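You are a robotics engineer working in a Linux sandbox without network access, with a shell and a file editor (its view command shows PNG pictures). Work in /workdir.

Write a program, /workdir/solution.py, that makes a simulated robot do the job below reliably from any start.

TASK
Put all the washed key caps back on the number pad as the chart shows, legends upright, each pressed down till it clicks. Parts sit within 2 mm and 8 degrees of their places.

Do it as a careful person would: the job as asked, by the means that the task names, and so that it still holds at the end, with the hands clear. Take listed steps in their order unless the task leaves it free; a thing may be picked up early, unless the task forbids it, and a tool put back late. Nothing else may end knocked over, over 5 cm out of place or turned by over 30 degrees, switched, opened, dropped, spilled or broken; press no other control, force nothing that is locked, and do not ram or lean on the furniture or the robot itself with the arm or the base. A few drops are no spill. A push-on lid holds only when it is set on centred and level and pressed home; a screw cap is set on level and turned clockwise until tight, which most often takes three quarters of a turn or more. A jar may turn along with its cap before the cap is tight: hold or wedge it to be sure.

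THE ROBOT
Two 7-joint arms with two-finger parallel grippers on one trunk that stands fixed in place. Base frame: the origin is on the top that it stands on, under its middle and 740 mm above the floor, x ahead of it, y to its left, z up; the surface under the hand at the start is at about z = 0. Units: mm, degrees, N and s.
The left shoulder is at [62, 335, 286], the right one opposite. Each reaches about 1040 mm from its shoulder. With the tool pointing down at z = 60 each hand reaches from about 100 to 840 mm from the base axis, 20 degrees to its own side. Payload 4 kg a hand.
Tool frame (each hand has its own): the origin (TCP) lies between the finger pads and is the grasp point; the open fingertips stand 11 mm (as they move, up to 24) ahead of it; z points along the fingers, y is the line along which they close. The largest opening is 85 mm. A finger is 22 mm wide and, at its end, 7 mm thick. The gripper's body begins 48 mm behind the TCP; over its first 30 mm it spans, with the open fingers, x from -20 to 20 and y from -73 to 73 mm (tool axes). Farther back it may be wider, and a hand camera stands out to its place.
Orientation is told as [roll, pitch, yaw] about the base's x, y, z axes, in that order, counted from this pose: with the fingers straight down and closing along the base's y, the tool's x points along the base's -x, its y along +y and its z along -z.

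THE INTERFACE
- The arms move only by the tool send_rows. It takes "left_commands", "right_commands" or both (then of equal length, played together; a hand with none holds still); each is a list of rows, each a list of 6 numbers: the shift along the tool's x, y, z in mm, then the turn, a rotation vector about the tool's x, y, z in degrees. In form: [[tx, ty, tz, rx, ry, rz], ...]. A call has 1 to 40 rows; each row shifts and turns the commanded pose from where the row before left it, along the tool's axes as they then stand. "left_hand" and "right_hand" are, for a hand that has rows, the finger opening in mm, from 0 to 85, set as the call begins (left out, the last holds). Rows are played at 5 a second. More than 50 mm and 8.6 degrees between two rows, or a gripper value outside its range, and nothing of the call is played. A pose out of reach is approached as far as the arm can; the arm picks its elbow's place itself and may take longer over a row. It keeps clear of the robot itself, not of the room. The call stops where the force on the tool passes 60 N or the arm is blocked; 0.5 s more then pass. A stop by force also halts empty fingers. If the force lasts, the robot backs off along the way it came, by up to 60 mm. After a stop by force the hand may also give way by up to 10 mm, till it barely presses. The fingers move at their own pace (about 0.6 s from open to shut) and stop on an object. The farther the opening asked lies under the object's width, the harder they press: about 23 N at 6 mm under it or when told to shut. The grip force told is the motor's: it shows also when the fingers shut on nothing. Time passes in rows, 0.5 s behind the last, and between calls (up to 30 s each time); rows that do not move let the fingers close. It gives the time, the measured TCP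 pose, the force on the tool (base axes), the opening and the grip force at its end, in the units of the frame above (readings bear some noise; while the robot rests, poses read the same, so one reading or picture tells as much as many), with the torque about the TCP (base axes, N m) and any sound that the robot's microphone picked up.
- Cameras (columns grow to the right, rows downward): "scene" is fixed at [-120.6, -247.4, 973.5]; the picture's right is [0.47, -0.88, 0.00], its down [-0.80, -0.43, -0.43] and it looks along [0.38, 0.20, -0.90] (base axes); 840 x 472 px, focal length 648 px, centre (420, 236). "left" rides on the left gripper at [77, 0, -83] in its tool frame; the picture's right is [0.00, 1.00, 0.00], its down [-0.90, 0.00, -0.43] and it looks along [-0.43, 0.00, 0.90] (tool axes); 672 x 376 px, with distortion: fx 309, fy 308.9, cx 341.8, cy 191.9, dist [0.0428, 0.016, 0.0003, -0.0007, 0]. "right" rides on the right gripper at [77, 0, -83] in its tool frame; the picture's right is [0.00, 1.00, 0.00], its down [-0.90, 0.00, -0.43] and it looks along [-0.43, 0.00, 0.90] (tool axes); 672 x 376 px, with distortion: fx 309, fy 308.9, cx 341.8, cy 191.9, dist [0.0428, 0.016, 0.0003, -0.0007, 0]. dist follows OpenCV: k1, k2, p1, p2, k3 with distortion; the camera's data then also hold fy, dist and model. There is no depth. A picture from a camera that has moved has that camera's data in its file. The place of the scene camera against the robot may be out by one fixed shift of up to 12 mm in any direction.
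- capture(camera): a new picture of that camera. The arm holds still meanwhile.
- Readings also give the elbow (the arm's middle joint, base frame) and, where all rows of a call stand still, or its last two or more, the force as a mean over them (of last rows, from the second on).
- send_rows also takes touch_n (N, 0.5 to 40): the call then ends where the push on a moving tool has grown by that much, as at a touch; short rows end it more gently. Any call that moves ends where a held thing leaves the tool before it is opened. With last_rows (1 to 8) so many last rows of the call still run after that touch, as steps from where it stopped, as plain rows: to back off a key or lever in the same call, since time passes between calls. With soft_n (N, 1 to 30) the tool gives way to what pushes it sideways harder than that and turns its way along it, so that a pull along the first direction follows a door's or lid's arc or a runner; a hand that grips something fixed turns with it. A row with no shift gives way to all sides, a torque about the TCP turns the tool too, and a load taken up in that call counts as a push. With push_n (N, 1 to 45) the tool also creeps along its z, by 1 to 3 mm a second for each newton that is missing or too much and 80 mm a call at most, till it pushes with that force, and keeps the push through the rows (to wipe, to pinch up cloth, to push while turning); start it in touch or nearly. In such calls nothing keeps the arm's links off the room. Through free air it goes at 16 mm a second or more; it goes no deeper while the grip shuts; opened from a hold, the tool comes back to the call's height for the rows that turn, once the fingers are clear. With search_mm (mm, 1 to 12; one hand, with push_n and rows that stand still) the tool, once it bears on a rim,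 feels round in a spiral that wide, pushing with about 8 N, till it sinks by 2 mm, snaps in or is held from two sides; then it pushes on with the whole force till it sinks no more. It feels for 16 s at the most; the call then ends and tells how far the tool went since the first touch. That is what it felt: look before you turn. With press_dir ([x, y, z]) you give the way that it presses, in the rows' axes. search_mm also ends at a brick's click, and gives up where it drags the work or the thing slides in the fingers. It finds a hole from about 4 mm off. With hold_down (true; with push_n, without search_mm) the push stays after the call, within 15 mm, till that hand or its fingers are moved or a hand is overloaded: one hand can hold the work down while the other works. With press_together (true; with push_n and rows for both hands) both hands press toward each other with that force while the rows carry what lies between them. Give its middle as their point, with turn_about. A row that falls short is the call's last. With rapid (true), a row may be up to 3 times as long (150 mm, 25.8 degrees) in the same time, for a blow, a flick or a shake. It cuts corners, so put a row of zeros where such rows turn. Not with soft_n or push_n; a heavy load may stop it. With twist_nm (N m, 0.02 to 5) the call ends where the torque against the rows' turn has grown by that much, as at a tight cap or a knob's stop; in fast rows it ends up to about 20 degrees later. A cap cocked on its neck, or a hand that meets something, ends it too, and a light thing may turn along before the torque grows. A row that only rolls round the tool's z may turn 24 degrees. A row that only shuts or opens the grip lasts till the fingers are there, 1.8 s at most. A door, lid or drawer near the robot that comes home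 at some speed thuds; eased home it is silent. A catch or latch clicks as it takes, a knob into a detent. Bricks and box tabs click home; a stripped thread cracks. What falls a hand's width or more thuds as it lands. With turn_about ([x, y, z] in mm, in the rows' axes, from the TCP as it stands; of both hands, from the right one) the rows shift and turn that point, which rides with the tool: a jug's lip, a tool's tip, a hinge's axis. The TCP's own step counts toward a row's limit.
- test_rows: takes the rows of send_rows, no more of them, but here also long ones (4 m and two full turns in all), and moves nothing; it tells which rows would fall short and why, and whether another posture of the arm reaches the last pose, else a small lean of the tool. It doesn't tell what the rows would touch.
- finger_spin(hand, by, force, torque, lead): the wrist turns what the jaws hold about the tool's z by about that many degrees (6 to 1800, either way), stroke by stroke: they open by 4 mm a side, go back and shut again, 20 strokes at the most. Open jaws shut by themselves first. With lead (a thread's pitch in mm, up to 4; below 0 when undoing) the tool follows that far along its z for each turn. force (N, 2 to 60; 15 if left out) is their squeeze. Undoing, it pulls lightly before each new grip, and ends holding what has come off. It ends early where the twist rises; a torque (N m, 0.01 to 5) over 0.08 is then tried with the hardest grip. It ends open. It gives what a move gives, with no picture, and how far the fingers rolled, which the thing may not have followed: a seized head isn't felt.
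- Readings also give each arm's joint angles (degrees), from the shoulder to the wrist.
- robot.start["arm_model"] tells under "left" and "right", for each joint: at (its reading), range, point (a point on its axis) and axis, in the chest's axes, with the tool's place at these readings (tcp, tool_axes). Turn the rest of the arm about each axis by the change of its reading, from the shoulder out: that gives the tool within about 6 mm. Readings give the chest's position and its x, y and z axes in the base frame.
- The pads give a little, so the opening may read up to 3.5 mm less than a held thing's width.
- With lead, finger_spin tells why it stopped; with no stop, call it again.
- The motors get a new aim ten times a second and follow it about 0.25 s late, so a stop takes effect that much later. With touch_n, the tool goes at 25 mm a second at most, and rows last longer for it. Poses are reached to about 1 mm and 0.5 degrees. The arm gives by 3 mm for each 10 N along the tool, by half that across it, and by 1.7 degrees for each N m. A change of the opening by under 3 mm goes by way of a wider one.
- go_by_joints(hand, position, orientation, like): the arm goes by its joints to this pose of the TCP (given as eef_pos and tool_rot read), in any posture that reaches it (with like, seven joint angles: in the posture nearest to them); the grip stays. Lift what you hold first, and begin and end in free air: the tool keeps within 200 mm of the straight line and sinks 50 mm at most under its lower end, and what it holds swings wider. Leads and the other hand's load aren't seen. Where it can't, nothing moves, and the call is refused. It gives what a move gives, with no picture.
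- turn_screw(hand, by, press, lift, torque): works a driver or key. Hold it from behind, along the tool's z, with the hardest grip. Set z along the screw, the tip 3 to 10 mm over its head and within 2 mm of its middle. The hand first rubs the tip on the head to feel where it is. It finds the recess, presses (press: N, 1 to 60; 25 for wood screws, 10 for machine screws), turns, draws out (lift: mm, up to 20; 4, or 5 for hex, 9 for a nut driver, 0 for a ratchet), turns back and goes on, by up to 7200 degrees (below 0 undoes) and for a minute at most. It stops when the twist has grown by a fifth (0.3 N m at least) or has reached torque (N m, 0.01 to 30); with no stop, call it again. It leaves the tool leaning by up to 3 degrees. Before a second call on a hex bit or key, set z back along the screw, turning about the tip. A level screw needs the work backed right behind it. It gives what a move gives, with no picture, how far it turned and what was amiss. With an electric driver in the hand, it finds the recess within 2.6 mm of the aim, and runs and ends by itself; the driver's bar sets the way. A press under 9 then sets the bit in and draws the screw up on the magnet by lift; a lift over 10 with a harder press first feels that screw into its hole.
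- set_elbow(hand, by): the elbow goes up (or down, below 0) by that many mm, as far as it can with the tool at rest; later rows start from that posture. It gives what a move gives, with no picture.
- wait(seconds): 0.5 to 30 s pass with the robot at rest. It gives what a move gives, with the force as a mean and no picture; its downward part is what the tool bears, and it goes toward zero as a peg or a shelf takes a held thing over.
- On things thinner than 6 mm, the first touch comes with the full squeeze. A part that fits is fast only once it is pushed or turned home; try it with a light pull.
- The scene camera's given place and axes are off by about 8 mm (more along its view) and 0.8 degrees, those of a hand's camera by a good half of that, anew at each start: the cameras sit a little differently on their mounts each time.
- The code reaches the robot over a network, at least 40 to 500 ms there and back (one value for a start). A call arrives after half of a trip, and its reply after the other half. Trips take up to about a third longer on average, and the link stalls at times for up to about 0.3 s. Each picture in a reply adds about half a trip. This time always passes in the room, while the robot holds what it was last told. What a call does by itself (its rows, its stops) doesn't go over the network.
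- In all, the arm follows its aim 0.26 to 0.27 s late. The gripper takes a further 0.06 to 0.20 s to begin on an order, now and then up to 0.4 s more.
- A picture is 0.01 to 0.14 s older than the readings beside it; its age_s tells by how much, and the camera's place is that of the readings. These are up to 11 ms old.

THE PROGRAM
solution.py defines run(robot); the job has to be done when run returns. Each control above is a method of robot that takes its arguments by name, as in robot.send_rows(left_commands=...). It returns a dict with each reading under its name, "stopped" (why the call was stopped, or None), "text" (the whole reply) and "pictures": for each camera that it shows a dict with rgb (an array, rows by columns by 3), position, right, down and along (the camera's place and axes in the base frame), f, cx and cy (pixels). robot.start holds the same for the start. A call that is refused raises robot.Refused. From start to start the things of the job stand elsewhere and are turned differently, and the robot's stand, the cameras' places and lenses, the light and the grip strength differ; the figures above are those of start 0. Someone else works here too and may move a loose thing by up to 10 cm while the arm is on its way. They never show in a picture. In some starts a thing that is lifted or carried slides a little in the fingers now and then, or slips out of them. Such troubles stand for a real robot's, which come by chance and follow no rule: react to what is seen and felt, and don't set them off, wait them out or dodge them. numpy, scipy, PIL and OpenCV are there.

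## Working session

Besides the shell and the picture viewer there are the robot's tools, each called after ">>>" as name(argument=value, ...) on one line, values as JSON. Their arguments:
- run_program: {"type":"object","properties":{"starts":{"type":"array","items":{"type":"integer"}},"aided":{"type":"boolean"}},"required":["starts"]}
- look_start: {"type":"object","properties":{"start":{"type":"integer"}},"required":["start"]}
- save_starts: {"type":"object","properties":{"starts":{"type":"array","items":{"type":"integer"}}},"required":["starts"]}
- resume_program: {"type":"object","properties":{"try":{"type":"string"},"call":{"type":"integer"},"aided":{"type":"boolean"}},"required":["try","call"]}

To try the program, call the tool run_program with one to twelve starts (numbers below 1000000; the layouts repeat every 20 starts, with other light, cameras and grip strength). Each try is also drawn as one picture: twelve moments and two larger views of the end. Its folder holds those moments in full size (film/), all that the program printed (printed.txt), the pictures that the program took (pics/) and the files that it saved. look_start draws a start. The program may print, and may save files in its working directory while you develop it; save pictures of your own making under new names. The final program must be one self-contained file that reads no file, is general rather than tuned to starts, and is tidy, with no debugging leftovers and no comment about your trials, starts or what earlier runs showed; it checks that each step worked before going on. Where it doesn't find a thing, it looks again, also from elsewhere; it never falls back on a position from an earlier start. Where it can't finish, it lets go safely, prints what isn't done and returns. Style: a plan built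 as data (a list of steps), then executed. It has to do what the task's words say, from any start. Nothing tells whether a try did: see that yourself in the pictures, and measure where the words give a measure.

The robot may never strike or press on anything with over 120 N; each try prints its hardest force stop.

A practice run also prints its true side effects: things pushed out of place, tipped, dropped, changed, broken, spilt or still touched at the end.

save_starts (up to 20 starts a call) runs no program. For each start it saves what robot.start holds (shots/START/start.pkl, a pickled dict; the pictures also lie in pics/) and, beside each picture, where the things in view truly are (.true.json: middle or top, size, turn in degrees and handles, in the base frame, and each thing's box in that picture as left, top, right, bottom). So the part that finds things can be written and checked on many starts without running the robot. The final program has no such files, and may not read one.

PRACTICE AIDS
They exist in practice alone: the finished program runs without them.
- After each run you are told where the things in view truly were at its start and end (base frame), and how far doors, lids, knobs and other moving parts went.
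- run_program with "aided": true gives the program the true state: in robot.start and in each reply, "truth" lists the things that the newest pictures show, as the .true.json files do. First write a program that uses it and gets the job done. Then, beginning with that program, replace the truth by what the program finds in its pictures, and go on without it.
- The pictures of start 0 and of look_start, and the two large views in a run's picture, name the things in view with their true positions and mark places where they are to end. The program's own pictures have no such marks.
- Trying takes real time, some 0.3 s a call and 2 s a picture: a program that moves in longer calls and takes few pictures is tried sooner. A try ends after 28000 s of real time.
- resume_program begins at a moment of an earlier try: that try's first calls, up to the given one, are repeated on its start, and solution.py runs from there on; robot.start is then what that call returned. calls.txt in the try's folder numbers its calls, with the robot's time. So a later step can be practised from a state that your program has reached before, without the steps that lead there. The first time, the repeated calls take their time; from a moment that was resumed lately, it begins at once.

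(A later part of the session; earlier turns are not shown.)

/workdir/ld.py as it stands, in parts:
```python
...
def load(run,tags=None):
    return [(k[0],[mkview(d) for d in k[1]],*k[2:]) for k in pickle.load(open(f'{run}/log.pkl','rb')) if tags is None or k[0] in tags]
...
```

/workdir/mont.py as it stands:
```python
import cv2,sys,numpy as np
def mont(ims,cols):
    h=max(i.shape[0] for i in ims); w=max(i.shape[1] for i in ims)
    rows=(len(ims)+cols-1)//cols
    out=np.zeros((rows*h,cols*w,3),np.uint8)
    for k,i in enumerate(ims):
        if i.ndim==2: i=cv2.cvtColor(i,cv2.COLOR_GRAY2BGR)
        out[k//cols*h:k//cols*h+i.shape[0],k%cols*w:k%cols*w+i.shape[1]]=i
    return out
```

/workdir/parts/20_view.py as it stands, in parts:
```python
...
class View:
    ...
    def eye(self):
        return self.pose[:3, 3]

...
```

```bash
cd /workdir && cat parts/60_arm.py parts/70_room.py parts/80_job.py; cat mains/dev.py
```

```text
# ---------------------------------------------------------------- the arms

class Kinematics:
    """An arm's joint angles for a tool pose, with the elbow as high as it goes."""

    def __init__(self, model, chest):
        points, axes = np.array(model["point"]), np.array(model["axis"])
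        tool = pose(np.array(model["tool_axes"]).T, model["tcp"])
        for i, reading in enumerate(model["at"]):
            back = turn(unit(axes[i]), -reading)
            back = pose(back, points[i] - back @ points[i])
            points[i + 1:], axes[i + 1:] = apply(back, points[i + 1:]), axes[i + 1:] @ back[:3, :3].T
            tool = back @ tool
        self.signs = np.sign(axes.sum(1))
        self.shoulder = np.array([*points[0, :2], points[1, 2]]) + chest
        self.upper, self.fore, self.hand = np.diff([*points[[1, 3, 5], 2], tool[2, 3]])
        self.tool_at_zero = tool[:3, :3]

    def solve(self, tools):
        """Joint angles, and the margin in degrees to an awkward posture."""
        wrist = tools[:, :3, 3] - self.hand * tools[:, :3, 2]
        line = wrist - self.shoulder
        span = np.linalg.norm(line, axis=1)
        a, b = self.upper, self.fore
        cos_bend = (span ** 2 - a * a - b * b) / (2 * a * b)
        bend = np.degrees(np.arccos(np.clip(cos_bend, -1, 1)))
        lead = np.degrees(np.arccos(np.clip((span ** 2 + a * a - b * b) / (2 * a * span), -1, 1)))
        heading = np.degrees(np.arctan2(line[:, 1], line[:, 0]))
        lean = angle_between(line, Z) - lead
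        forearm = turn(Z, heading) @ turn(Y, lean + bend)
        rest = forearm.transpose(0, 2, 1) @ tools[:, :3, :3] @ self.tool_at_zero.T
        roll = np.degrees(np.arctan2(rest[:, 1, 2], rest[:, 0, 2]))
        nod = angle_between(rest[:, :, 2], Z)
        spin = np.degrees(np.arctan2(rest[:, 2, 1], -rest[:, 2, 0]))
        joints = np.column_stack([heading, lean, 0 * lean, bend, roll, nod, spin]) * self.signs
        margin = np.min([143.5 - bend, bend - 15, lean, nod - 6, 112 - nod,
                         125 - np.abs(roll), 168 - np.abs(spin), 150 - np.abs(heading)], 0)
        return joints, margin

    def place(self, joints):
        """Tool poses, elbows and wrists for rows of joint angles."""
        turns = [turn(axis, angles) for axis, angles in zip((Z, Y, Z, Y, Z, Y, Z), (joints * self.signs).T)]
        frames = list(itertools.accumulate(turns, np.matmul))
        elbow = self.shoulder + self.upper * frames[1][:, :, 2]
        wrist = elbow + self.fore * frames[3][:, :, 2]
        return pose(frames[6] @ self.tool_at_zero, wrist + self.hand * frames[6][:, :, 2]), elbow, wrist


def between(a, b, step=40.0):
    """Tool poses on the straight way from a (left out) to b, one for each row of a move."""
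    way = untwist(inverse(a) @ b)
    count = int(max(np.linalg.norm(way[:3]) / step, np.linalg.norm(way[3:]) / 7.5)) + 1
    return a @ twist(np.linspace(0, way, count + 1)[1:])


def cover_fingers(view):
    """Marks what the fingers hide from their own hand's camera."""
    half = view.gap / 2
    finger = np.vstack([grid((-12, 12), (half - 0.5, half + 9), (tip_ahead(view.gap) + 1,)),
                        grid((-20, 20), (max(half - 12, 0), half + 38), (-32,))])
    for side in (1, -1):
        view.cover(apply(view.tool, finger * [1, side, 1]))


class Arm:
    """One arm with its gripper and camera."""

    def __init__(self, robot, side):
        self.robot, self.side = robot, side
        self.reading = robot.start
        self.kinematics = Kinematics(robot.start["arm_model"][side], robot.start["chest position"])
        self.aim = self.tool
        self.opening = 85.0
        self.correction = np.eye(4)
        self.mounts = [untwist(inverse(self.tool) @ View(robot.start["pictures"][side]).given)]

    def read(self, name):
        return np.array(self.reading[f"{self.side}_{name}"], float)

    @property
    def tool(self):
        spin = Rotation.from_euler("xyz", self.read("tool_rot"), degrees=True).as_matrix()
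        return pose(spin @ TOOL_DOWN, self.read("eef_pos"))

    @property
    def mount(self):
        """The camera's pose in the tool's frame."""
        return twist(np.median(self.mounts, 0)) @ self.correction

    @property
    def gap(self):
        return float(self.read("finger_gap"))

    @property
    def joints(self):
        return self.read("joint angles")

    @property
    def push(self):
        return float(self.read("wrist_force")[2])

    def spine(self):
        """Points along the arm's links and its hand."""
        wrist = self.aim[:3, 3] - self.kinematics.hand * self.aim[:3, 2]
        joints = [self.kinematics.shoulder, self.read("elbow"), wrist, self.aim[:3, 3]]
        return np.vstack([np.linspace(a, b, 6) for a, b in itertools.pairwise(joints)])

    def look(self):
        view = View(self.robot.capture(camera=self.side)["pictures"][self.side], self.correction)
        self.mounts.append(untwist(inverse(self.tool) @ view.given))
        view.tool, view.gap, view.side = view.pose @ inverse(self.mount), self.gap, self.side
        cover_fingers(view)
        return view

    def follow(self, tools, opening=None, rest=0, **options):
        """Sends the tool through the poses; tells whether it got to the last one."""
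        if opening is not None:
            self.opening = options[f"{self.side}_hand"] = float(opening)
        tools = np.concatenate([tools, np.repeat(tools[-1:], rest, 0)])
        for first in range(0, len(tools), 40):
            part = tools[first:first + 40]
            rows = untwist(inverse(np.concatenate([[self.aim], part[:-1]])) @ part)
            self.reading = self.robot.send_rows(**{f"{self.side}_commands": rows.tolist()}, **options)
            if self.reading["stopped"] or "out of reach" in self.reading["text"]:
                self.aim = self.tool
                return False
            self.aim = part[-1]
        return True

    def move(self, tool, step=40.0, **options):
        return self.follow(between(self.aim, tool, step=step), **options)

    def grip(self, opening):
        self.follow(self.aim[None], opening, rest=2)

    def settle(self, tool, within=0.3, tries=5):
        """Nudges the tool till it reads the pose asked; gives the distance that is left."""
        for attempt in range(tries + 1):
            miss = untwist(inverse(self.tool) @ tool)
            off = np.linalg.norm(miss[:3])
            if attempt == tries or (off < within and np.linalg.norm(miss[3:]) < 0.6):
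                break
            self.move(self.aim @ twist(miss * (1.0 if off > 2 else 0.75)))
        self.aim = tool
        return off

    def swing(self, tool):
        """Goes by the joints to the pose, in the posture that the plans assume."""
        angles = Rotation.from_matrix(tool[:3, :3] @ TOOL_DOWN).as_euler("xyz", degrees=True)
        try:
            self.reading = self.robot.go_by_joints(
                hand=self.side, position=tool[:3, 3].tolist(), orientation=angles.tolist(),
                like=self.kinematics.solve(tool[None])[0][0].tolist())
        except self.robot.Refused as refusal:
            raise Trouble(f"the {self.side} arm can't go there ({refusal})") from None
        self.aim = self.tool if self.reading["stopped"] else tool
        if self.reading["stopped"]:
            raise Trouble(f"the {self.side} arm stopped on its way ({self.reading['stopped']})")

# ---------------------------------------------------------------- the room

def tip_ahead(gap):
    """How far the fingertips stand ahead of the TCP."""
    return np.interp(gap, (0, 16, 30, 50, 85), (24.0, 24.2, 23.6, 21.1, 11.0))


def finger_points(gap):
    """Points on the last 30 mm of both fingers, in the tool's frame."""
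    ends = grid(np.linspace(-11, 11, 7), (0, 3.5, 7), (0,))
    sides = grid((-11, -4, 4, 11), (0, 7), (-5, -10, -16, -23, -30))
    backs = grid((-8, 0, 8), (13,), (-8, -16, -26))
    one = np.vstack([ends, sides, backs]) + [0, gap / 2, tip_ahead(gap)]
    return np.vstack([one, one * [1, -1, 1]])


def hand_balls(gap):
    """Balls (x, y, z, radius) that hold the knuckles, the camera and the wrist, in the tool's frame."""
    half = gap / 2
    knuckles = [(0, half + 10, -22, 17), (0, half + 20, -32, 17), (0, min(half + 32, 58), -50, 19),
                (0, min(half + 42, 58), -70, 19), (0, 20, -75, 24)]
    body = [(0, 0, -125, 46), (-42, 0, -105, 24), (82, 0, -103, 24), (55, 0, -120, 14),
            (55, 22, -165, 32), (55, -22, -165, 32), (0, 0, -180, 48), (0, 0, -240, 50), (0, 0, -310, 58)]
    return np.vstack([knuckles, np.multiply(knuckles, [1, -1, 1, 1]), body]).astype(float)


class Room:
    """What the hands must keep clear of."""

    CELL = 2.0
    ORIGIN = np.array([-60.0, -800.0])
    SHAPE = (400, 800)

    def __init__(self, pad, arms):
        self.pad, self.arms, self.mats = pad, arms, []
        self.cells = grid(*map(range, self.SHAPE)).reshape(*self.SHAPE, 2) * self.CELL + self.ORIGIN
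        self.trunk = [box(np.eye(4), (-50, -50, 0), (50, 50, 72)),
                      box(np.eye(4), (-90, -24, 70), (79, 24, 98)),
                      box(np.eye(4), (-15, -25, 0), (35, 25, 900))]
        # Until the table has been seen, only the air in front of the chart counts as free.
        self.set_floor(self.cells[..., 0] < pad[0, 3] + 110)

    def set_floor(self, clear):
        """Takes the cells that are known to be bare table; all others may bear something tall."""
        inside, outside = (cv2.distanceTransform(part.astype(np.uint8), cv2.DIST_L2, 5)
                           for part in (clear, ~clear))
        self.floor = (inside - outside) * self.CELL

    def floor_room(self, points):
        index = np.clip(np.rint((points[..., :2] - self.ORIGIN) / self.CELL), 0, np.subtract(self.SHAPE, 1))
        return self.floor[index[..., 0].astype(int), index[..., 1].astype(int)]

    def fixtures(self):
        plate = box(self.pad, PAD_LOW, (*PAD_HIGH[:2], PLATE_TOP))
        return [plate, box(self.pad, (-35, -45, -5), (35, 45, 0)),
                box(self.pad, (PAD_LOW[0], LAMP_BAR, -5), PAD_HIGH)] + self.mats

    def distance(self, points, boxes=()):
        """From the points to the furniture, the robot's own stand and the given boxes."""
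        height = points[..., 2]
        out = np.maximum(self.floor_room(points) + np.maximum(height - 90, 0) * 0.5, height - 290)
        for arm in self.arms:
            aside = np.linalg.norm(points[..., :2] - arm.kinematics.shoulder[:2], axis=-1)
            out = np.minimum(out, np.maximum(aside - 55, height - 350))
        low, high = points.reshape(-1, 3).min(0), points.reshape(-1, 3).max(0)
        for thing in [*self.trunk, *boxes]:
            centre = thing.pose[:3, 3]
            if np.linalg.norm(np.clip(centre, low, high) - centre) < np.linalg.norm(thing.half) + 70:
                out = np.minimum(out, thing.distance(points))
        return out

    def finger_room(self, tools, gap, boxes):
        points = apply(tools, finger_points(gap))
        return np.minimum(self.distance(points, self.fixtures() + boxes), points[..., 2]).min(-1)

    def arm_room(self, arm, joints, gap, tools=None, boxes=None):
        """The room left round the hand and the forearm; with no boxes, over all low things."""
        placed, elbow, wrist = arm.kinematics.place(joints)
        balls = hand_balls(gap)
        forearm = wrist[:, None] + np.linspace(0.2, 1, 5)[:, None] * (elbow - wrist)[:, None]
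        points = np.concatenate([apply(placed if tools is None else tools, balls[:, :3]), forearm], 1)
        if boxes is None:
            room = np.minimum(self.distance(points), points[..., 2] - LOW_THINGS)
        else:
            room = np.minimum(self.distance(points, self.fixtures() + boxes), points[..., 2])
        for other in self.arms:
            if other is not arm:
                room = np.minimum(room, np.linalg.norm(points[:, :, None] - other.spine(), axis=-1).min(-1) - 60)
        return (room - np.concatenate([balls[:, 3], [48] * 5])).min(1)

    def air(self, arm, joints, gap):
        """For postures on the way: above 0 where the hand and what it holds are clear of everything."""
        corners = grid((-14, 14), (-gap / 2 - 7, gap / 2 + 7), (tip_ahead(gap),))
        tips = apply(arm.kinematics.place(joints)[0], corners)
        return np.min([self.arm_room(arm, joints, gap) - 4, self.distance(tips).min(1) - 2,
                       tips[..., 2].min(1) - LOW_THINGS - 22], 0)

    def ease(self, arm, tools, gap):
        """For poses in free air: above 0 where the arm takes them readily."""
        joints, margin = arm.kinematics.solve(tools)
        return np.minimum(self.air(arm, joints, gap), margin)

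    def route(self, arm, goal, gap):
        """Tool poses that lead to the goal through free air, when the arm goes by its joints."""
        start, end = arm.joints, arm.kinematics.solve(goal[None])[0][0]
        least = min(0, *self.air(arm, np.array([start, end]), gap)) - 1.5

        def free(a, b):
            count = int(np.abs((b - a) * [2, 2, 2, 2, 1, 1, 0.6]).max() / 5) + 3
            joints = np.linspace(a, b, count)
            tcp = arm.kinematics.place(joints)[0][:, :3, 3]
            astray = np.linalg.norm(tcp - np.linspace(tcp[0], tcp[-1], count), axis=1).max()
            sinks = min(tcp[0, 2], tcp[-1, 2]) - tcp[:, 2].min()
            return astray < 170 and sinks < 40 and self.air(arm, joints, gap).min() > least

        if free(start, end):
            return [goal]
        ends = np.array([arm.aim[:3, 3], goal[:3, 3]])
        stops = np.vstack([self.pad[:3, 3] * [1, 1, 0] + grid((-60, 10, 70), range(-240, 241, 120), (110, 190, 280)),
                           ends + 50 * Z, ends + 120 * Z, np.mean(ends, 0) + 70 * Z])
        spins = [arm.aim[:3, :3], goal[:3, :3], *(turn(Z, np.arange(0, 360, 45)) @ TOOL_DOWN)]
        vias = pose(np.array(spins), stops[:, None]).reshape(-1, 4, 4)
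        vias = vias[self.ease(arm, vias, gap) > 3]
        joints = arm.kinematics.solve(vias)[0]
        out, back = (np.linalg.norm((joints - there) * [2, 2, 2, 2, 1, 1, 0.4], axis=1) for there in (start, end))
        for i in np.argsort(out + back)[:120]:
            if free(start, joints[i]) and free(joints[i], end):
                return [vias[i], goal]
        firsts = [i for i in np.argsort(out)[:40] if free(start, joints[i])][:10]
        lasts = [i for i in np.argsort(back)[:40] if free(joints[i], end)][:10]
        for i, j in itertools.product(firsts, lasts):
            if free(joints[i], joints[j]):
                return [vias[i], vias[j], goal]
        raise Trouble(f"the {arm.side} arm finds no free way")

    def viewpoints(self, arm, target, distance, gap):
        """Tool poses from which the hand's camera sees the target, and a cost for each."""
        yaw, lean, slant, far = grid(range(0, 360, 15), (-15, 0, 15, 30), (14, 26), (1, 1.25, 1.6)).T
        spin = turn(Z, yaw) @ TOOL_DOWN @ turn(Y, -lean)
        in_tool = arm.mount[:3, 3] + (distance * far)[:, None] * (turn(Y, -slant) @ Z)
        tools = pose(spin, target - np.einsum("nij,nj->ni", spin, in_tool))
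        ease = self.ease(arm, tools, gap)
        eyes = (tools @ arm.mount)[:, :3, 3]
        sight = eyes[:, None] + np.linspace(0, 0.75, 7)[:, None] * (target - eyes)[:, None]
        good = (ease > 2) & (self.distance(sight).min(1) > 8)
        cost = np.abs(lean) / 15 + 8 * (far - 1) + np.abs(slant - 26) / 24 + np.maximum(12 - ease, 0) / 6
        return tools[good], cost[good]


# ---------------------------------------------------------------- the job

class Job:
    def __init__(self, robot):
        self.robot = robot
        self.arms = [Arm(robot, "left"), Arm(robot, "right")]
        self.room = None
        self.active = None
        self.survey_views = []

    # ---- getting about

    def find_pad(self):
        score, pad = spot_pad(View(self.robot.start["pictures"]["scene"]), (330, 0), 300)
        self.room = Room(pad, self.arms)

    def draw_back(self):
        """Takes both hands from wherever they start to their parking places."""
        for arm in self.arms:
            arm.move(shifted(arm.aim, max(0, 340 - arm.aim[2, 3]) * Z))
        for arm in sorted(self.arms, key=lambda arm: -arm.aim[1, 3] * arm.kinematics.shoulder[1]):
            self.travel(arm, self.parking(arm))

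    def parking(self, arm):
        side = np.sign(arm.kinematics.shoulder[1])
        return tool_down([400, side * 480, 300], side * 90)

    def use(self, arm):
        """Only one arm works at a time; the other waits at its parking place."""
        if self.active not in (None, arm):
            self.travel(self.active, self.parking(self.active))
        self.active = arm

    def travel(self, arm, goal, opening=None):
        if opening is not None and opening != arm.opening:
            arm.grip(opening)
        for tool in self.room.route(arm, goal, arm.gap):
            arm.swing(tool)

    def look_at(self, target, distance, others=()):
        """A picture of the target, from another side than the pictures in others."""
        options = []
        for arm in self.arms:
            tools, cost = self.room.viewpoints(arm, target, distance, 85)
            eyes = (tools @ arm.mount)[:, :3, 3]
            for view in others:
                cost = cost + np.maximum(45 - angle_between(eyes - target, view.eye - target), 0) / 5
            cost = cost + angle_between(tools[:, :3, 0], arm.aim[:3, 0]) / 120 + 3 * (arm is not self.active)
            options += [(c, arm, tool) for c, tool in zip(cost, tools)]
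        for _, arm, tool in sorted(options, key=lambda option: option[0])[:8]:
            try:
                self.use(arm)
                self.travel(arm, tool, 85)
                return arm.look()
            except Trouble as trouble:
                log('look_at',trouble)
                continue
        raise Trouble("no camera gets a view")

    # ---- learning the table

    def calibrate(self):
        """Finds each hand camera's true place from pictures of the pad taken all round it."""
        pads = []
        for arm in self.arms:
            self.use(arm)
            centre, side = self.room.pad[:3, 3], np.sign(arm.kinematics.shoulder[1])
            views = []
            for yaw, lean, roll, height in CALIBRATION_VIEWS:
                spin = turn(Z, side * yaw) @ TOOL_DOWN @ turn(Y, -lean) @ turn(X, side * roll)
                tool = pose(spin, centre - spin @ [10, 0, height])
                if self.room.ease(arm, tool[None], 85)[0] > 0:
                    self.travel(arm, tool)
                    views.append(arm.look())
                else: log('skip',arm.side,yaw,lean,roll,height)
            pad, arm.correction, agreeing = calibrate_camera(views, centre)
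            log('cal',arm.side,untwist(pad).round(2),untwist(arm.correction).round(2),agreeing)
            keep('cal',views)
            self.room.pad = pad
            pads.append(pad)

    def survey(self):
        self.survey_views = []
        for aside in (-300, -100, 100, 300):
            for ahead in (-170, -20, 130):
                target = self.room.pad[:3, 3] * [1, 1, 0] + [ahead, aside, 0]
                try:
                    self.survey_views.append(self.look_at(target, 255))
                except Trouble as trouble:
                    log('survey',target,trouble)
        keep('survey',self.survey_views)


# yaw towards the arm's own side, lean, roll, and how far ahead of the TCP the pad lies
CALIBRATION_VIEWS = [(20, 0, 0, 100), (20, 22, 0, 75), (110, 0, 0, 60), (110, 25, 0, 80),
                     (200, 0, 0, 60), (200, -20, 0, 75), (265, 20, 0, 75), (265, 0, 0, 60)]

import pickle, time, traceback
np.set_printoptions(suppress=True,linewidth=250,precision=2)
KEPT=[]; _LOG=[]
def log(*a):
    if not _LOG: _LOG.append(open('log.txt','w')); _LOG.append(time.time())
    print(f'[{time.time()-_LOG[1]:.0f}]',*a,file=_LOG[0],flush=True)
def keep(tag,views,*extra):
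    KEPT.append((tag,[{**{k:x for k,x in v.__dict__.items() if k in('given','pose','focal','centre','lens','tool','gap','side')},'png':cv2.imencode('.png',v.rgb.astype(np.uint8))[1]} for v in views],*extra))
def dump(): pickle.dump(KEPT,open('log.pkl','wb'))
class Spy:
    def __init__(s,robot): s._r=robot; s.start=robot.start; s.Refused=robot.Refused; s.n=0
    def __getattr__(s,name):
        f=getattr(s._r,name)
        def call(**k):
            t=time.time(); r=f(**k); s.n+=1; s.last=r
            if name!='capture':
                h=k.get('hand') or ('left' if 'left_commands' in k else 'right'); rows=k.get(h+'_commands')
                o={a:b for a,b in k.items() if a not in('hand','left_commands','right_commands','position','orientation','like')}
                txt=[l for l in r['text'].split('\n') if not any(l.startswith(x) for x in('left_','right_','chest','clock'))]
                dj=f" dj {np.abs(np.array(r[h+'_joint angles'])-k['like']).max():.0f} dp {np.array(r[h+'_eef_pos'])-k['position']}" if 'like' in k else ''
                log(f"  #{s.n} {name[:4]} {h[0]} {len(rows) if rows else ''} {o or ''} t={r['clock']} {time.time()-t:.1f}s",np.array(r[h+'_eef_pos']),np.array(r[h+'_tool_rot']),'F',np.array(r[h+'_wrist_force']),'gap',r[h+'_finger_gap'],r['stopped'] or '',dj,'|'.join(txt)[:400])
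            return r
        return call
```

```bash
cd /workdir && cat mains/exp1.py; cat mains/collect.py; cat ld.py; cat t9.py; ls runs; cat runs/009_start0/log.txt | cut -c1-260 | tail -n 90
```

```text
NAMES=dict(lock='Num Lock',slash='/',star='*',back='Back',seven='7',eight='8',nine='9',minus='-',four='4',five='5',six='6',plus='+',one='1',two='2',three='3',enter='Enter',zero='0',point='Del')
def run(robot):
    robot=Spy(robot)
    try:
        job=Job(robot); job.find_pad(); job.draw_back()
        arms=job.arms; job.arms=arms[1:]; job.calibrate(); arm=arms[1]; room=job.room; pad=room.pad
        truth={t['name']:t for t in robot.start['truth']}
        for t in robot.capture(camera='scene')['truth']: truth[t['name']]=t
        T=[t for t in truth.values() if t['name'].endswith('cap') and t['tilt']==0 and t['size'][0]==t['size'][1] and 130<t['centre'][0]<pad[0,3]-90 and t['centre'][1]>-160]
        T=[t for t in T if min(np.linalg.norm(np.subtract(t['centre'],u['centre'])) for u in truth.values() if u is not t)>38]
        log([t['name'] for t in T])
        for k,t in enumerate(T[:4]):
            views=[]
            for i in range(2): views.append(job.look_at(np.array(t['centre']),150,views))
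            cap=locate_cap(views,grid(np.arange(-6,6.1),np.arange(-6,6.1),(0,))+[*t['centre'][:2],0]); log(t['name'],cap.name,untwist(cap.pose),cap.score)
            yaw=np.degrees(np.arctan2(cap.pose[1,0],cap.pose[0,0]))
            opts=[tool_down(cap.centre+[0,0,9+24.2-4.5],yaw+90*q) for q in range(4)]
            ease=room.ease(arm,np.array([shifted(o,45*Z) for o in opts]),28); q=int(ease.argmax()); log('ease',ease); g=opts[q]
            job.travel(arm,shifted(g,45*Z),28); v=arm.look()
            c2=fit_cap([v],cap,(2,2,0.2,0.3,0.3,3)); log('hover fit',untwist(c2.pose),c2.score,c2.share); keep('hover',views+[v],cap.pose,c2.pose)
            g=tool_down(c2.centre+[0,0,9+24.2-4.5],np.degrees(np.arctan2(c2.pose[1,0],c2.pose[0,0]))+90*q)
            arm.move(shifted(g,8*Z)); arm.move(g,step=4,touch_n=4); arm.settle(g,0.5,2)
            arm.grip(0); held=inverse(arm.tool)@c2.pose; log('expected held',untwist(held))
            held[1,3]=0
            arm.move(shifted(g,50*Z))
            seat=pad@pose(position=SEATS[cap.name]+[0,0,9])   # stem end at the rim
            job.travel(arm,shifted(seat,25*Z)@inverse(held))
            v=arm.look(); v.covered[:]=0
            c3=fit_cap([v],replace(c2,pose=v.tool@held),(1.5,1.5,0.5,3,3,3)); held=inverse(v.tool)@c3.pose; log('held',untwist(held),c3.score,c3.share)
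            c4=fit_cap([v],c3); log('held free',untwist(inverse(v.tool)@c4.pose))
            tool=seat@inverse(held)
            arm.move(shifted(tool,3*Z)); log('settle',arm.settle(shifted(tool,3*Z),0.25,6))
            v2=arm.look(); cover_fingers(v2); v2.cover(apply(v2.tool@held,cap.shape.corners))
            p2,_,ag=fit_pad([v2],pad,list(KEYS),(3,2,1.5)); log('pad now',untwist(inverse(pad)@p2),ag)
            keep('held',[v,v2],c3.pose,v2.tool@held,pad)
            log('rim at tcp z',tool[2,3])
            if k%2==0:
                arm.move(shifted(tool,-9*Z),step=1.0,touch_n=6); log('depth',tool[2,3]-arm.tool[2,3],(arm.tool@held)[:3,3]-seat[:3,3])
                keep('in',[arm.look()],arm.tool@held)
                for n in (8,8):
                    arm.move(shifted(arm.tool,-6*Z),step=0.5,touch_n=n); log('depth',tool[2,3]-arm.tool[2,3],(arm.tool@held)[:3,3]-seat[:3,3])
                    if 'click' in arm.reading['text']: break
            else:
                arm.move(shifted(tool,-2.5*Z),step=1.0,touch_n=6); log('depth',tool[2,3]-arm.tool[2,3],(arm.tool@held)[:3,3]-seat[:3,3])
            keep('in',[arm.look()],arm.tool@held)
            arm.grip(24); keep('rel',[arm.look()],arm.tool@held)
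            up=shifted(tool,8*Z); arm.move(up); arm.grip(0)
            for n in (2,5,8,8):
                arm.move(shifted(arm.tool,-25*Z),step=1.0,touch_n=n); log('press: top of cap above rim',arm.tool[2,3]-24-pad[2,3])
            arm.move(shifted(tool,40*Z),opening=85)
            views=[]
            for i in range(2): views.append(job.look_at(seat[:3,3],130,views))
            c5=locate_cap(views,grid(np.arange(-4,4.1),np.arange(-4,4.1),np.arange(4,16,2))+[*seat[:2,3],0]); log('seated',c5.name,untwist(inverse(seat)@c5.pose),c5.score); keep('seated',views,c5.pose)
            log([u for u in robot.last['truth'] if u['name']==t['name']])
    except Exception: log(traceback.format_exc())
    dump()
def run(robot):
    try:
        job=Job(robot); job.find_pad(); job.draw_back(); job.calibrate(); job.survey()
        pad=job.room.pad; keep('pad',[],pad)
        rel=job.room.cells-pad[:2,3]
        job.room.set_floor((rel[...,0]<135)&(rel[...,1]<290)&(rel[...,1]>-380))
        truth={t['name']:t for t in robot.start['truth']}
        for t in robot.capture(camera='scene')['truth']: truth[t['name']]=t
        keep('truth',[],truth)
        T=sorted([t for t in truth.values() if 'cap' in t['name']],key=lambda t:-t['centre'][1])
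        for k,t in enumerate(T):
            views=[]
            try:
                for i in range(4 if t['tilt']>0 else 2):
                    views.append(job.look_at(np.array(t['centre'])+[3,-2,0],150,views))
            except Trouble as e: log(t['name'],e)
            keep('cap',views,t); log(t['name'],t['centre'],[(v.side,round(float(np.linalg.norm(v.eye-t['centre'])))) for v in views])
    except Exception: log(traceback.format_exc())
    dump()
import pickle,numpy as np,cv2,glob
from core import *
from mont import mont
def mkview(d):
    v=View.__new__(View); v.__dict__.update({k:x for k,x in d.items() if k!='png'}); v.rgb=cv2.imdecode(d['png'],-1).astype(np.float32); v.gray=v.rgb.mean(2); v.covered=np.zeros(v.gray.shape,np.uint8); cover_fingers(v); return v
def load(run,tags=None):
    return [(k[0],[mkview(d) for d in k[1]],*k[2:]) for k in pickle.load(open(f'{run}/log.pkl','rb')) if tags is None or k[0] in tags]
def crop(v,p,r=40,z=3):
    u=v.project(np.array(p,float)); im=cv2.getRectSubPix(v.rgb,(2*r,2*r),(float(round(u[0])-0.5),float(round(u[1])-0.5)))
    return np.clip(cv2.resize(im,None,fx=z,fy=z,interpolation=cv2.INTER_CUBIC),0,255).astype(np.uint8)[:,:,::-1].copy(), np.round(u)-r

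RUNS=['runs/007_start22','runs/007_start29','runs/008_start24','runs/008_start26','runs/008_start27','runs/008_start33','runs/008_start36']
def draw(v,shape,cap,r=36,z=4,at=None):
    im,o=crop(v,cap[:3,3] if at is None else at,r,z)
    sh=shape.visible(apply(inverse(cap),v.eye[None])[0])
    px=v.project(apply(cap,shape.points[sh]))
    for p,c in zip(px,v.clear(px)): cv2.circle(im,tuple(np.round(((p-o)+0.5)*z-0.5).astype(int)),1,(0,0,255) if c else (255,0,0),-1)
    return im
NAMES=dict(lock='Num Lock',slash='/',star='*',back='Back',seven='7',eight='8',nine='9',minus='-',four='4',five='5',six='6',plus='+',one='1',two='2',three='3',enter='Enter',zero='0',point='Del')
def name_of(t): return NAMES.get(t['name'].split()[0])
def shape_of(t): return SHAPES[KEYS[name_of(t)].shape]
noprior=lambda T: np.zeros(T.shape[:-2]+(0,))
TRUNK=[box(np.eye(4), (-50, -50, 0), (50, 50, 72)),box(np.eye(4), (-90, -24, 70), (79, 24, 98))]+[box(np.eye(4),(15,s*335-47,0),(109,s*335+47,100)) for s in(1,-1)]
def survey_of(run):
    D=load(run,['survey','pad','truth']); vs=D[0][1]
    for v in vs:
        for b in TRUNK:
            if ((b.corners()-v.eye)@v.pose[:3,2]).min()>20: v.cover(b.corners())
    return vs,D[1][2],[t for t in D[2][2].values() if name_of(t)]
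def plan_im(a,k): return (np.nan_to_num(a)*k).clip(0,255).astype(np.uint8)[::-1,::-1][50:-20,90:-70]
from ld import *
import sys,time
ims=[]
for run in RUNS:
    vs,pad,truth=survey_of(run)
    t0=time.time(); mats,spots=find_mats(vs); padbox=box(pad,PAD_LOW,PAD_HIGH); blobs=find_blobs(vs,padbox)
    floor=without_specks(find_floor(vs,[padbox]+mats)); free=standing_free(floor,blobs)
    T=np.array([t['centre'] for t in truth]); d=np.linalg.norm(blobs[:,None,:2]-T[:,:2],axis=-1)
    print(run,len(blobs),f'{time.time()-t0:.0f}s',len(spots),'dist',np.sort(d.min(0))[-5:].round(),'free',np.sort(free[d.argmin(0)])[:4].round(2),'false',np.sort(free[d.min(1)>20])[::-1][:8].round(2))
    im=np.nan_to_num(np.dstack([from_above(vs,0,lambda v:v.rgb[...,k],0.5) for k in(2,1,0)])).clip(0,255).astype(np.uint8)
    im[~floor,2]=np.maximum(im[~floor,2],140); im[~floor,:2]//=2
    P=lambda p:tuple(np.int32(np.rint((p[:2]-ORIGIN)/CELL))[::-1])
    for m in mats: cv2.polylines(im,[cv2.convexHull(np.array([P(c) for c in m.corners()]))],True,(0,255,255))
    for s in spots: cv2.circle(im,P(s),2,(255,0,0),-1)
    for b,f in zip(blobs,free): cv2.circle(im,P(b),7 if f>0.25 else 1,(0,255,0))
    ims.append(im[::-1,::-1][40:,60:-60])
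cv2.imwrite('v/a.png',mont(ims,3))
002_start0
003_start9
004_start0
005_start0
006_start0
007_start22
007_start29
008_start24
008_start26
008_start27
008_start28
008_start30
008_start33
008_start36
008_start39
009_start0
009_start7
[163]   #96 send r 3 {'right_hand': 0.0} t=165.9 1.2s [ 316.5 -119.6   62.9] [-0.9 -0.2 -0.4] F [-0.5 -0.7  0.3] gap 0.0   right joints allow a turn about the tool's z of: [360.0, -110.0]
[165]   #97 send r 24 {'touch_n': 2} t=169.0 2.0s [ 316.1 -120.5   51.1] [-0.9 -0.2 -0.3] F [ 1.4 -0.7  2. ] gap 0.0 stopped in row 12 (right hand): the force on the tool changed by as much as was asked; the commanded pose now lies on the row's line, as far al
[165] press: top of cap above rim 11.889277761082376
[167]   #98 send r 26 {'touch_n': 5} t=170.3 1.4s [ 316.2 -120.5   51.1] [-0.9 -0.2 -0.3] F [-0.3  0.   1.3] gap 0.0 stopped in row 4 (right hand): the force on the tool changed by as much as was asked; the commanded pose now lies on the row's line, as far alo
[167] press: top of cap above rim 11.889277761082376
[168]   #99 send r 26 {'touch_n': 8} t=171.9 1.9s [ 316.6 -120.4   50.7] [-0.9 -0.2 -0.3] F [-1.2 -0.3  0.4] gap 0.0 stopped in row 5 (right hand): the force on the tool changed by as much as was asked; the commanded pose now lies on the row's line, as far alo
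[168] press: top of cap above rim 11.489277761082377
[171]   #100 send r 26 {'touch_n': 8} t=173.7 2.7s [ 316.7 -119.9   50. ] [-0.9 -0.2 -0.3] F [0.  0.7 0.6] gap 0.0 stopped in row 6 (right hand): the force on the tool changed by as much as was asked; the commanded pose now lies on the row's line, as far along
[171] press: top of cap above rim 10.789277761082374
[172]   #101 send r 2 {'right_hand': 85.0} t=174.7 0.8s [ 319.2 -119.4   92.6] [-0.7 -0.4 -0.3] F [ 0.2  0.4 -0.4] gap 85.0   right joints allow a turn about the tool's z of: [360.0, -110.0]
[174]   #102 go_b r   t=178.4 2.0s [ 354.9 -134.2   73.6] [ -0.2 -15.  -14.9] F [ 0.3 -0.2  0.2] gap 85.0   dj 1 dp [-0.05 -0.05  0.25] 
[176]   #104 go_b r   t=180.1 1.1s [ 369.6 -110.5  110.5] [  0.  -14.9 -15. ] F [ 0.4 -0.5  0.8] gap 85.0   dj 2 dp [ 0.21 -0.15  0.5 ] 
[178]   #105 go_b r   t=184.9 2.7s [ 295.5 -152.1   73.6] [   0.   -14.8 -119.8] F [ 0.2 -0.2  0.6] gap 85.0   dj 1 dp [ 0.11 -0.35  0.22] 
[183] seated 9 [-0.43 -0.36 -7.94  0.71  0.76 -0.14] 32.33718810703971
[183] [{'name': 'nine key cap', 'centre': [319.0, -119.0, 17.0], 'size': [18.0, 18.0, 18.0], 'yaw': -91.0, 'tilt': 0, 'foot_top_z': [8.0, 26.0]}]
[187]   #107 go_b r   t=190.6 3.6s [136.7  -4.9  75.4] [   0.1  -15.  -149.9] F [-0.2  0.1  0.6] gap 85.0   dj 1 dp [ 0.02  0.3  -0.23] 
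[190]   #109 go_b r   t=195.1 2.9s [181.7 -17.3 125.4] [ -0.2 -14.9 -44.9] F [ 0.6  0.3 -0.6] gap 85.0   dj 3 dp [-0.02  0.11 -0.2 ] 
[192]   #110 go_b r   t=196.3 1.2s [181.6 -17.5  75.3] [ -0.2 -15.  -44.9] F [-0.1 -0.1  0.8] gap 85.0   dj 2 dp [-0.12 -0.09 -0.3 ] 
[195] four key cap 4 [163.76   5.43   8.28   0.48  -0.04   3.12] 29.936027650690583
[195] ease [9.29 8.31 9.29 9.29]
[198]   #112 send r 3 {'right_hand': 28.0} t=200.3 2.8s [181.6 -17.4  75.7] [ -0.2 -14.9 -44.9] F [-0.5  0.5 -0.7] gap 28.1   right joints allow a turn about the tool's z of: [200.0, -190.0]
[199]   #113 go_b r   t=202.1 1.3s [163.9   5.6  82.1] [  0.1   0.  -87.1] F [-0.6  0.2  1. ] gap 28.1   dj 1 dp [0.14 0.17 0.12] 
[202] hover fit [163.46   5.27   8.31   0.46  -0.06   2.58] 25.42244520134303 0.7640590187164674
[203]   #115 send r 1  t=204.8 1.6s [163.9   5.6  46.2] [  0.2   0.1 -87.5] F [-0.1  0.6 -0.4] gap 28.1   right joints allow a turn about the tool's z of: [220.0, -220.0]
[204]   #116 send r 3 {'touch_n': 4} t=206.0 1.0s [163.3   5.5  37.2] [  0.2   0.1 -87.5] F [0.5 0.1 1. ] gap 28.1   right joints allow a turn about the tool's z of: [220.0, -220.0]
[206]   #117 send r 3 {'right_hand': 0.0} t=207.6 1.6s [163.3   5.4  37.1] [  0.2   0.1 -87.5] F [-0.5 -0.5 -0.7] gap 16.2   right joints allow a turn about the tool's z of: [220.0, -220.0]
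[206] expected held [  -0.18    0.06   28.79 -127.13 -126.94    0.25]
[207]   #118 send r 2  t=208.5 1.3s [163.7   5.7  88.1] [  0.2   0.2 -87.5] F [ 0.7 -0.6  0.6] gap 16.2   right joints allow a turn about the tool's z of: [250.0, -220.0]
[212]   #119 go_b r   t=212.6 4.8s [299.5 -81.4  78. ] [  0.2  -0.4 179.7] F [ 0.4  0.5 -0.3] gap 16.2   dj 0 dp [-0.26  0.31  0.  ] 
[214] held [  0.35   0.24  28.6  128.45 125.01  -2.12] 19.5244326282305 0.825804015249916
[214] held free [  0.84   0.46  27.92 128.93 123.64  -3.39]
[217]   #121 send r 1  t=215.0 2.3s [299.  -82.5  56.4] [ -1.2  -0.5 178.5] F [-0.3  0.8 -1. ] gap 16.2   right joints allow a turn about the tool's z of: [200.0, -290.0]
[218]   #122 send r 1  t=215.8 1.0s [299.3 -82.   56.1] [ -1.9  -0.3 178.6] F [0.2 0.9 0.1] gap 16.2   right joints allow a turn about the tool's z of: [200.0, -290.0]
[218]   #123 send r 1  t=216.6 0.8s [299.2 -82.2  55.3] [ -1.2  -0.5 178.5] F [-0.1 -0.9 -0.8] gap 16.2   right joints allow a turn about the tool's z of: [200.0, -290.0]
[219]   #124 send r 1  t=217.4 0.8s [299.2 -82.4  56.4] [ -1.6  -0.7 178.1] F [-0.6  0.5  0.3] gap 16.2   right joints allow a turn about the tool's z of: [200.0, -290.0]
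[220]   #125 send r 1  t=218.2 1.1s [299.9 -82.1  54.9] [ -1.4  -0.1 178.5] F [0.4 0.  0.1] gap 16.2   right joints allow a turn about the tool's z of: [200.0, -290.0]
[221]   #126 send r 1  t=219.0 0.9s [298.6 -82.7  56.4] [ -1.6  -0.7 178.6] F [-0.8 -0.8  0.7] gap 16.2   right joints allow a turn about the tool's z of: [200.0, -290.0]
[222]   #127 send r 1  t=219.8 1.0s [298.7 -82.7  56.1] [ -1.6  -0.7 178.6] F [1.2 0.1 0.5] gap 16.2   right joints allow a turn about the tool's z of: [200.0, -290.0]
[222] settle 0.7636367338858421
[223] pad now [-0.14 -0.65  0.    0.    0.    0.14] [57]
[223] rim at tcp z 52.805297225159805
[227]   #129 send r 12 {'touch_n': 6} t=223.4 4.0s [299.3 -81.7  46.8] [ -1.6  -0.7 178.6] F [-0.3 -0.3  1.5] gap 16.2 stopped in row 12 (right hand): the force on the tool changed by as much as was asked; the commanded pose now lies on the row's line, as far 
[227] depth 6.005297225159808 [-0.08  0.63 -6.  ]
[232]   #131 send r 12 {'touch_n': 8} t=225.7 4.0s [299.2 -81.6  45.5] [ -1.5  -0.7 178.6] F [ 0.8 -0.1 -1.1] gap 16.2 stopped in row 8 (right hand): the force on the tool changed by as much as was asked; the commanded pose now lies on the row's line, as far a
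[232] depth 7.305297225159805 [-0.18  0.68 -7.31]
[235]   #132 send r 13 {'touch_n': 8} t=227.8 3.1s [299.3 -81.5  45.3] [ -1.5  -0.7 178.6] F [-1.  -0.3  0.6] gap 16.2 stopped in row 8 (right hand): the force on the tool changed by as much as was asked; the commanded pose now lies on the row's line, as far a
[235] depth 7.505297225159808 [-0.08  0.78 -7.51]
[236]   #134 send r 3 {'right_hand': 24.0} t=229.3 0.8s [299.3 -81.5  45.3] [ -1.5  -0.7 178.6] F [ 0.2 -0.3  0.5] gap 24.2   right joints allow a turn about the tool's z of: [200.0, -290.0]
[237]   #136 send r 1  t=230.2 0.4s [298.9 -82.2  62.6] [ -1.4   0.  178. ] F [ 0.  -0.2  0.1] gap 24.2   right joints allow a turn about the tool's z of: [200.0, -290.0]
[238]   #137 send r 3 {'right_hand': 0.0} t=231.8 0.7s [298.9 -82.1  62.6] [ -1.4   0.  178. ] F [ 0.5 -0.3  0.1] gap 0.2   right joints allow a turn about the tool's z of: [200.0, -290.0]
[240]   #138 send r 24 {'touch_n': 2} t=235.0 1.7s [298.6 -82.4  50.1] [ -1.4   0.  178.1] F [0.  0.  0.5] gap 0.2 stopped in row 13 (right hand): the force on the tool changed by as much as was asked; the commanded pose now lies on the row's line, as far alon
[240] press: top of cap above rim 10.889277761082376
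[241]   #139 send r 26 {'touch_n': 5} t=236.3 1.1s [299.1 -82.3  50. ] [ -1.4   0.  178. ] F [0.  0.1 0.3] gap 0.2 stopped in row 4 (right hand): the force on the tool changed by as much as was asked; the commanded pose now lies on the row's line, as far along
[241] press: top of cap above rim 10.789277761082374
[242]   #140 send r 25 {'touch_n': 8} t=237.7 1.2s [299.  -82.4  50. ] [ -1.4   0.  178. ] F [-0.4 -0.2  0.5] gap 0.2 stopped in row 4 (right hand): the force on the tool changed by as much as was asked; the commanded pose now lies on the row's line, as far al
[242] press: top of cap above rim 10.789277761082374
[243]   #141 send r 25 {'touch_n': 8} t=239.2 1.2s [299.1 -82.3  50. ] [ -1.4   0.  178. ] F [0.8 0.9 0.4] gap 0.2 stopped in row 4 (right hand): the force on the tool changed by as much as was asked; the commanded pose now lies on the row's line, as far along
[243] press: top of cap above rim 10.789277761082374
[244]   #142 send r 2 {'right_hand': 85.0} t=240.1 0.6s [300.  -82.2  92.9] [ -1.6  -0.2 178.5] F [ 0.6  0.3 -0.2] gap 85.3   right joints allow a turn about the tool's z of: [200.0, -290.0]
[245]   #143 go_b r   t=241.7 0.7s [260.9 -77.3  73.3] [   0.1  -15.  -179.9] F [0.8 0.1 0. ] gap 85.3   dj 1 dp [0.03 0.05 0.08] 
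[248]   #145 go_b r   t=245.9 2.4s [ 304.7 -119.8   73.1] [  0.1 -14.9 -74.8] F [-1.6  0.5  0.2] gap 85.3   dj 2 dp [-0.31  0.36 -0.13] 
[250] seated 4 [-0.63 -0.62 -7.52 -0.16  0.61 -1.33] 32.5154314889177
[250] [{'name': 'four key cap', 'centre': [299.0, -81.0, 17.0], 'size': [18.0, 18.0, 18.0], 'yaw': -91.0, 'tilt': 0, 'foot_top_z': [8.0, 26.0]}]
[255]   #147 go_b r   t=254.6 5.0s [ 220.8 -117.6   65.5] [ 0.  -0.2 29.9] F [-0.2 -0.6  0. ] gap 85.3   dj 5 dp [ 0.56 -0.35 -0.29] 
[258]   #149 go_b r   t=256.7 1.3s [ 239.4 -110.2  109.9] [-0.1 -0.1  0.1] F [-0.9  0.1 -0.6] gap 85.3   dj 2 dp [ 0.01  0.15 -0.1 ] 
[262]   #150 go_b r   t=263.4 4.4s [ 177.4 -147.1   80.3] [  0.2 -29.8 -74.9] F [0.  0.1 0. ] gap 85.3   dj 1 dp [-0.01  0.38 -0.43] 
[265] five key cap 5 [ 178.44 -136.29    8.68    0.13    0.35 -144.34] 29.076471347329218
[265] ease [-0.18 -0.18 -0.18 -0.18]
[267]   #152 send r 3 {'right_hand': 28.0} t=266.4 1.8s [ 177.5 -147.1   80.3] [  0.2 -29.8 -74.9] F [-0.3  0.1  0. ] gap 28.8   right joints allow a turn about the tool's z of: [190.0, -230.0]
[268]   #153 go_b r   t=267.9 1.2s [ 239.7 -230.7  110. ] [  0. -30. -75.] F [ 0.  -0.6  0.2] gap 28.8   dj 1 dp [ 0.31 -0.35  0.  ] 
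[271]   #154 go_b r   t=270.9 2.6s [ 179.  -136.6   81.7] [  -0.1   -0.1 -144.3] F [0.8 0.1 0. ] gap 28.8   dj 1 dp [ 0.56 -0.31 -0.68] 
[273] hover fit [ 178.68 -136.4     8.65    0.08    0.35 -142.27] 28.033012393169763 0.8537538402335194
[275]   #156 send r 1  t=274.9 2.6s [ 178.4 -134.5   45.5] [   0.     0.1 -142.4] F [-0.4  1.1  0.6] gap 28.8   right joints allow a turn about the tool's z of: [120.0, -290.0]
[276]   #157 send r 3 {'touch_n': 4} t=276.2 0.8s [ 178.5 -135.7   37.4] [   0.     0.  -142.3] F [ 0.1  0.4 -0.4] gap 28.8   right joints allow a turn about the tool's z of: [80.0, -290.0]
[277]   #158 send r 1  t=277.0 0.7s [ 179.  -136.2   37. ] [  -0.1    0.  -142.3] F [ 0.  -0.4 -0.2] gap 28.8   right joints allow a turn about the tool's z of: [80.0, -290.0]
[277]   #159 send r 1  t=277.8 0.6s [ 178.7 -136.4   37.9] [   0.     0.  -142.3] F [-0.1 -0.7 -0.1] gap 28.8   right joints allow a turn about the tool's z of: [80.0, -290.0]
[279]   #160 send r 3 {'right_hand': 0.0} t=279.4 1.4s [ 178.8 -136.3   37.8] [   0.     0.  -142.3] F [ 0.8  0.4 -0.5] gap 16.4   right joints allow a turn about the tool's z of: [80.0, -290.0]
[279] expected held [  -0.16    0.01   29.15   -0.05 -179.86   -0.37]
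[280]   #161 send r 2  t=280.3 1.2s [ 179.  -137.7   88.2] [   0.     0.  -142.4] F [ 0.5  0.  -0.7] gap 16.4   right joints allow a turn about the tool's z of: [230.0, -300.0]
[280] Traceback (most recent call last):
  File "solution.py", line 1126, in run
    job.travel(arm,shifted(seat,25*Z)@inverse(held))
    ~~~~~~~~~~^^^^^^^^^^^^^^^^^^^^^^^^^^^^^^^^^^^^^^
  File "solution.py", line 973, in travel
    arm.swing(tool)
    ~~~~~~~~~^^^^^^
  File "solution.py", line 767, in swing
    raise Trouble(f"the {self.side} arm can't go there ({refusal})") from None
<run_path>.Trouble: the right arm can't go there (it found no way there; nothing moved)
```

View /workdir/start0/pics/000_scene.png

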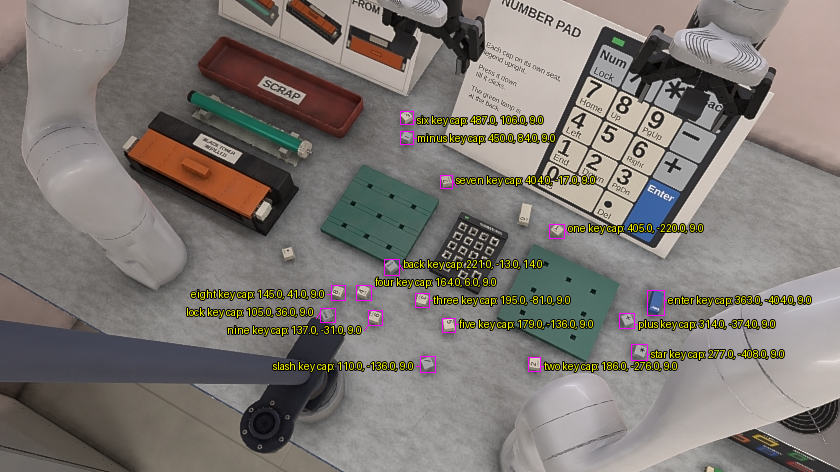

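View /workdir/start0/pics/000_left.png

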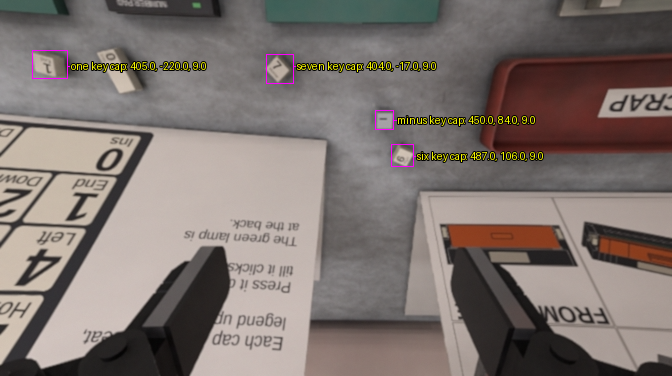

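```bash
cd /workdir && cat > st.py <<'E'
import json,glob,collections,numpy as np
C=collections.Counter(); near=[]; sizes={}
for s in range(20):
    T={}
    for f in glob.glob(f'shots/{s}/pics/*.true.json'):
        d=json.load(open(f)); d=d if isinstance(d,list) else d.get('things',d)
        for t in d: T[t['name']]=t
    caps=[t for t in T.values() if t['name'].endswith('key cap')]
    for t in T.values():
        if t not in caps: sizes.setdefault(t['name'],(t.get('size'),t.get('centre')))
    P=np.array([t['centre'] for t in caps]); d=np.linalg.norm(P[:,None,:2]-P[:,:2],axis=-1)+1e3*np.eye(len(P))
    print(s,len(caps),'nn',np.sort(d.min(1))[:5].round(), [(t['name'].split()[0],t['tilt'],t['centre']) for t in caps if t['tilt']>0 or t['centre'][2]>10])
    for t in caps: C[(t['name'].split()[0] in('zero','enter'),t['tilt'],t['centre'][2])]+=1
print(sorted(C.items())); print(sizes)
E
python3 st.py; cat runs/009_start0/calls.txt | sed -n 95,101p; ls runs/009_start0
```

```text
0 16 nn [40. 40. 40. 43. 43.] [('back', 4, [221.0, -13.0, 14.0])]
1 16 nn [50. 50. 51. 51. 61.] [('five', 97, [393.0, -195.0, 9.0])]
2 16 nn [30. 30. 50. 50. 53.] [('seven', 52, [385.0, -128.0, 8.0]), ('minus', 180, [185.0, 149.0, 9.0])]
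3 16 nn [53. 53. 56. 56. 57.] [('six', 97, [299.0, 195.0, 9.0])]
4 16 nn [37. 37. 42. 42. 44.] [('six', 5, [294.0, -29.0, 14.0]), ('one', 97, [240.0, -169.0, 9.0])]
5 16 nn [45. 45. 50. 50. 52.] []
6 16 nn [39. 39. 46. 46. 60.] [('enter', 5, [251.0, -91.0, 14.0])]
7 16 nn [45. 45. 46. 46. 56.] [('enter', 27, [385.0, -236.0, 9.0]), ('zero', 27, [357.0, 239.0, 9.0])]
8 16 nn [45. 45. 50. 50. 52.] [('seven', 97, [182.0, -421.0, 9.0])]
9 16 nn [51. 51. 53. 58. 58.] [('star', 97, [354.0, -270.0, 9.0]), ('four', 5, [372.0, 84.0, 14.0]), ('five', 97, [286.0, -68.0, 9.0])]
10 16 nn [49. 49. 50. 50. 52.] [('two', 97, [269.0, -4.0, 9.0])]
11 16 nn [43. 43. 48. 48. 50.] []
12 16 nn [51. 51. 57. 63. 63.] []
13 16 nn [44. 44. 47. 50. 50.] [('back', 97, [199.0, 205.0, 9.0])]
14 16 nn [50. 50. 52. 59. 59.] [('six', 3, [333.0, 71.0, 14.0])]
15 16 nn [38. 38. 49. 49. 58.] [('seven', 97, [318.0, -67.0, 9.0])]
16 16 nn [41. 41. 45. 45. 56.] [('enter', 26, [217.0, -178.0, 10.0])]
17 16 nn [40. 40. 43. 53. 53.] [('three', 5, [372.0, -306.0, 14.0])]
18 16 nn [37. 37. 51. 51. 54.] []
19 16 nn [26. 26. 43. 43. 45.] [('five', 97, [390.0, -280.0, 9.0]), ('plus', 97, [301.0, -222.0, 9.0])]
[((False, 0, 9.0), 276), ((False, 3, 14.0), 1), ((False, 4, 14.0), 1), ((False, 5, 14.0), 3), ((False, 52, 8.0), 1), ((False, 97, 9.0), 11), ((False, 180, 9.0), 1), ((True, 0, 9.0), 22), ((True, 5, 14.0), 1), ((True, 26, 10.0), 1), ((True, 27, 9.0), 2)]
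{}
95 164.4 s send_rows
96 165.9 s send_rows
97 169.0 s send_rows
98 170.3 s send_rows
99 171.9 s send_rows
100 173.7 s send_rows
101 174.7 s send_rows
calls.txt
film
film.png
log.pkl
log.txt
pics
printed.txt
solution.py
```

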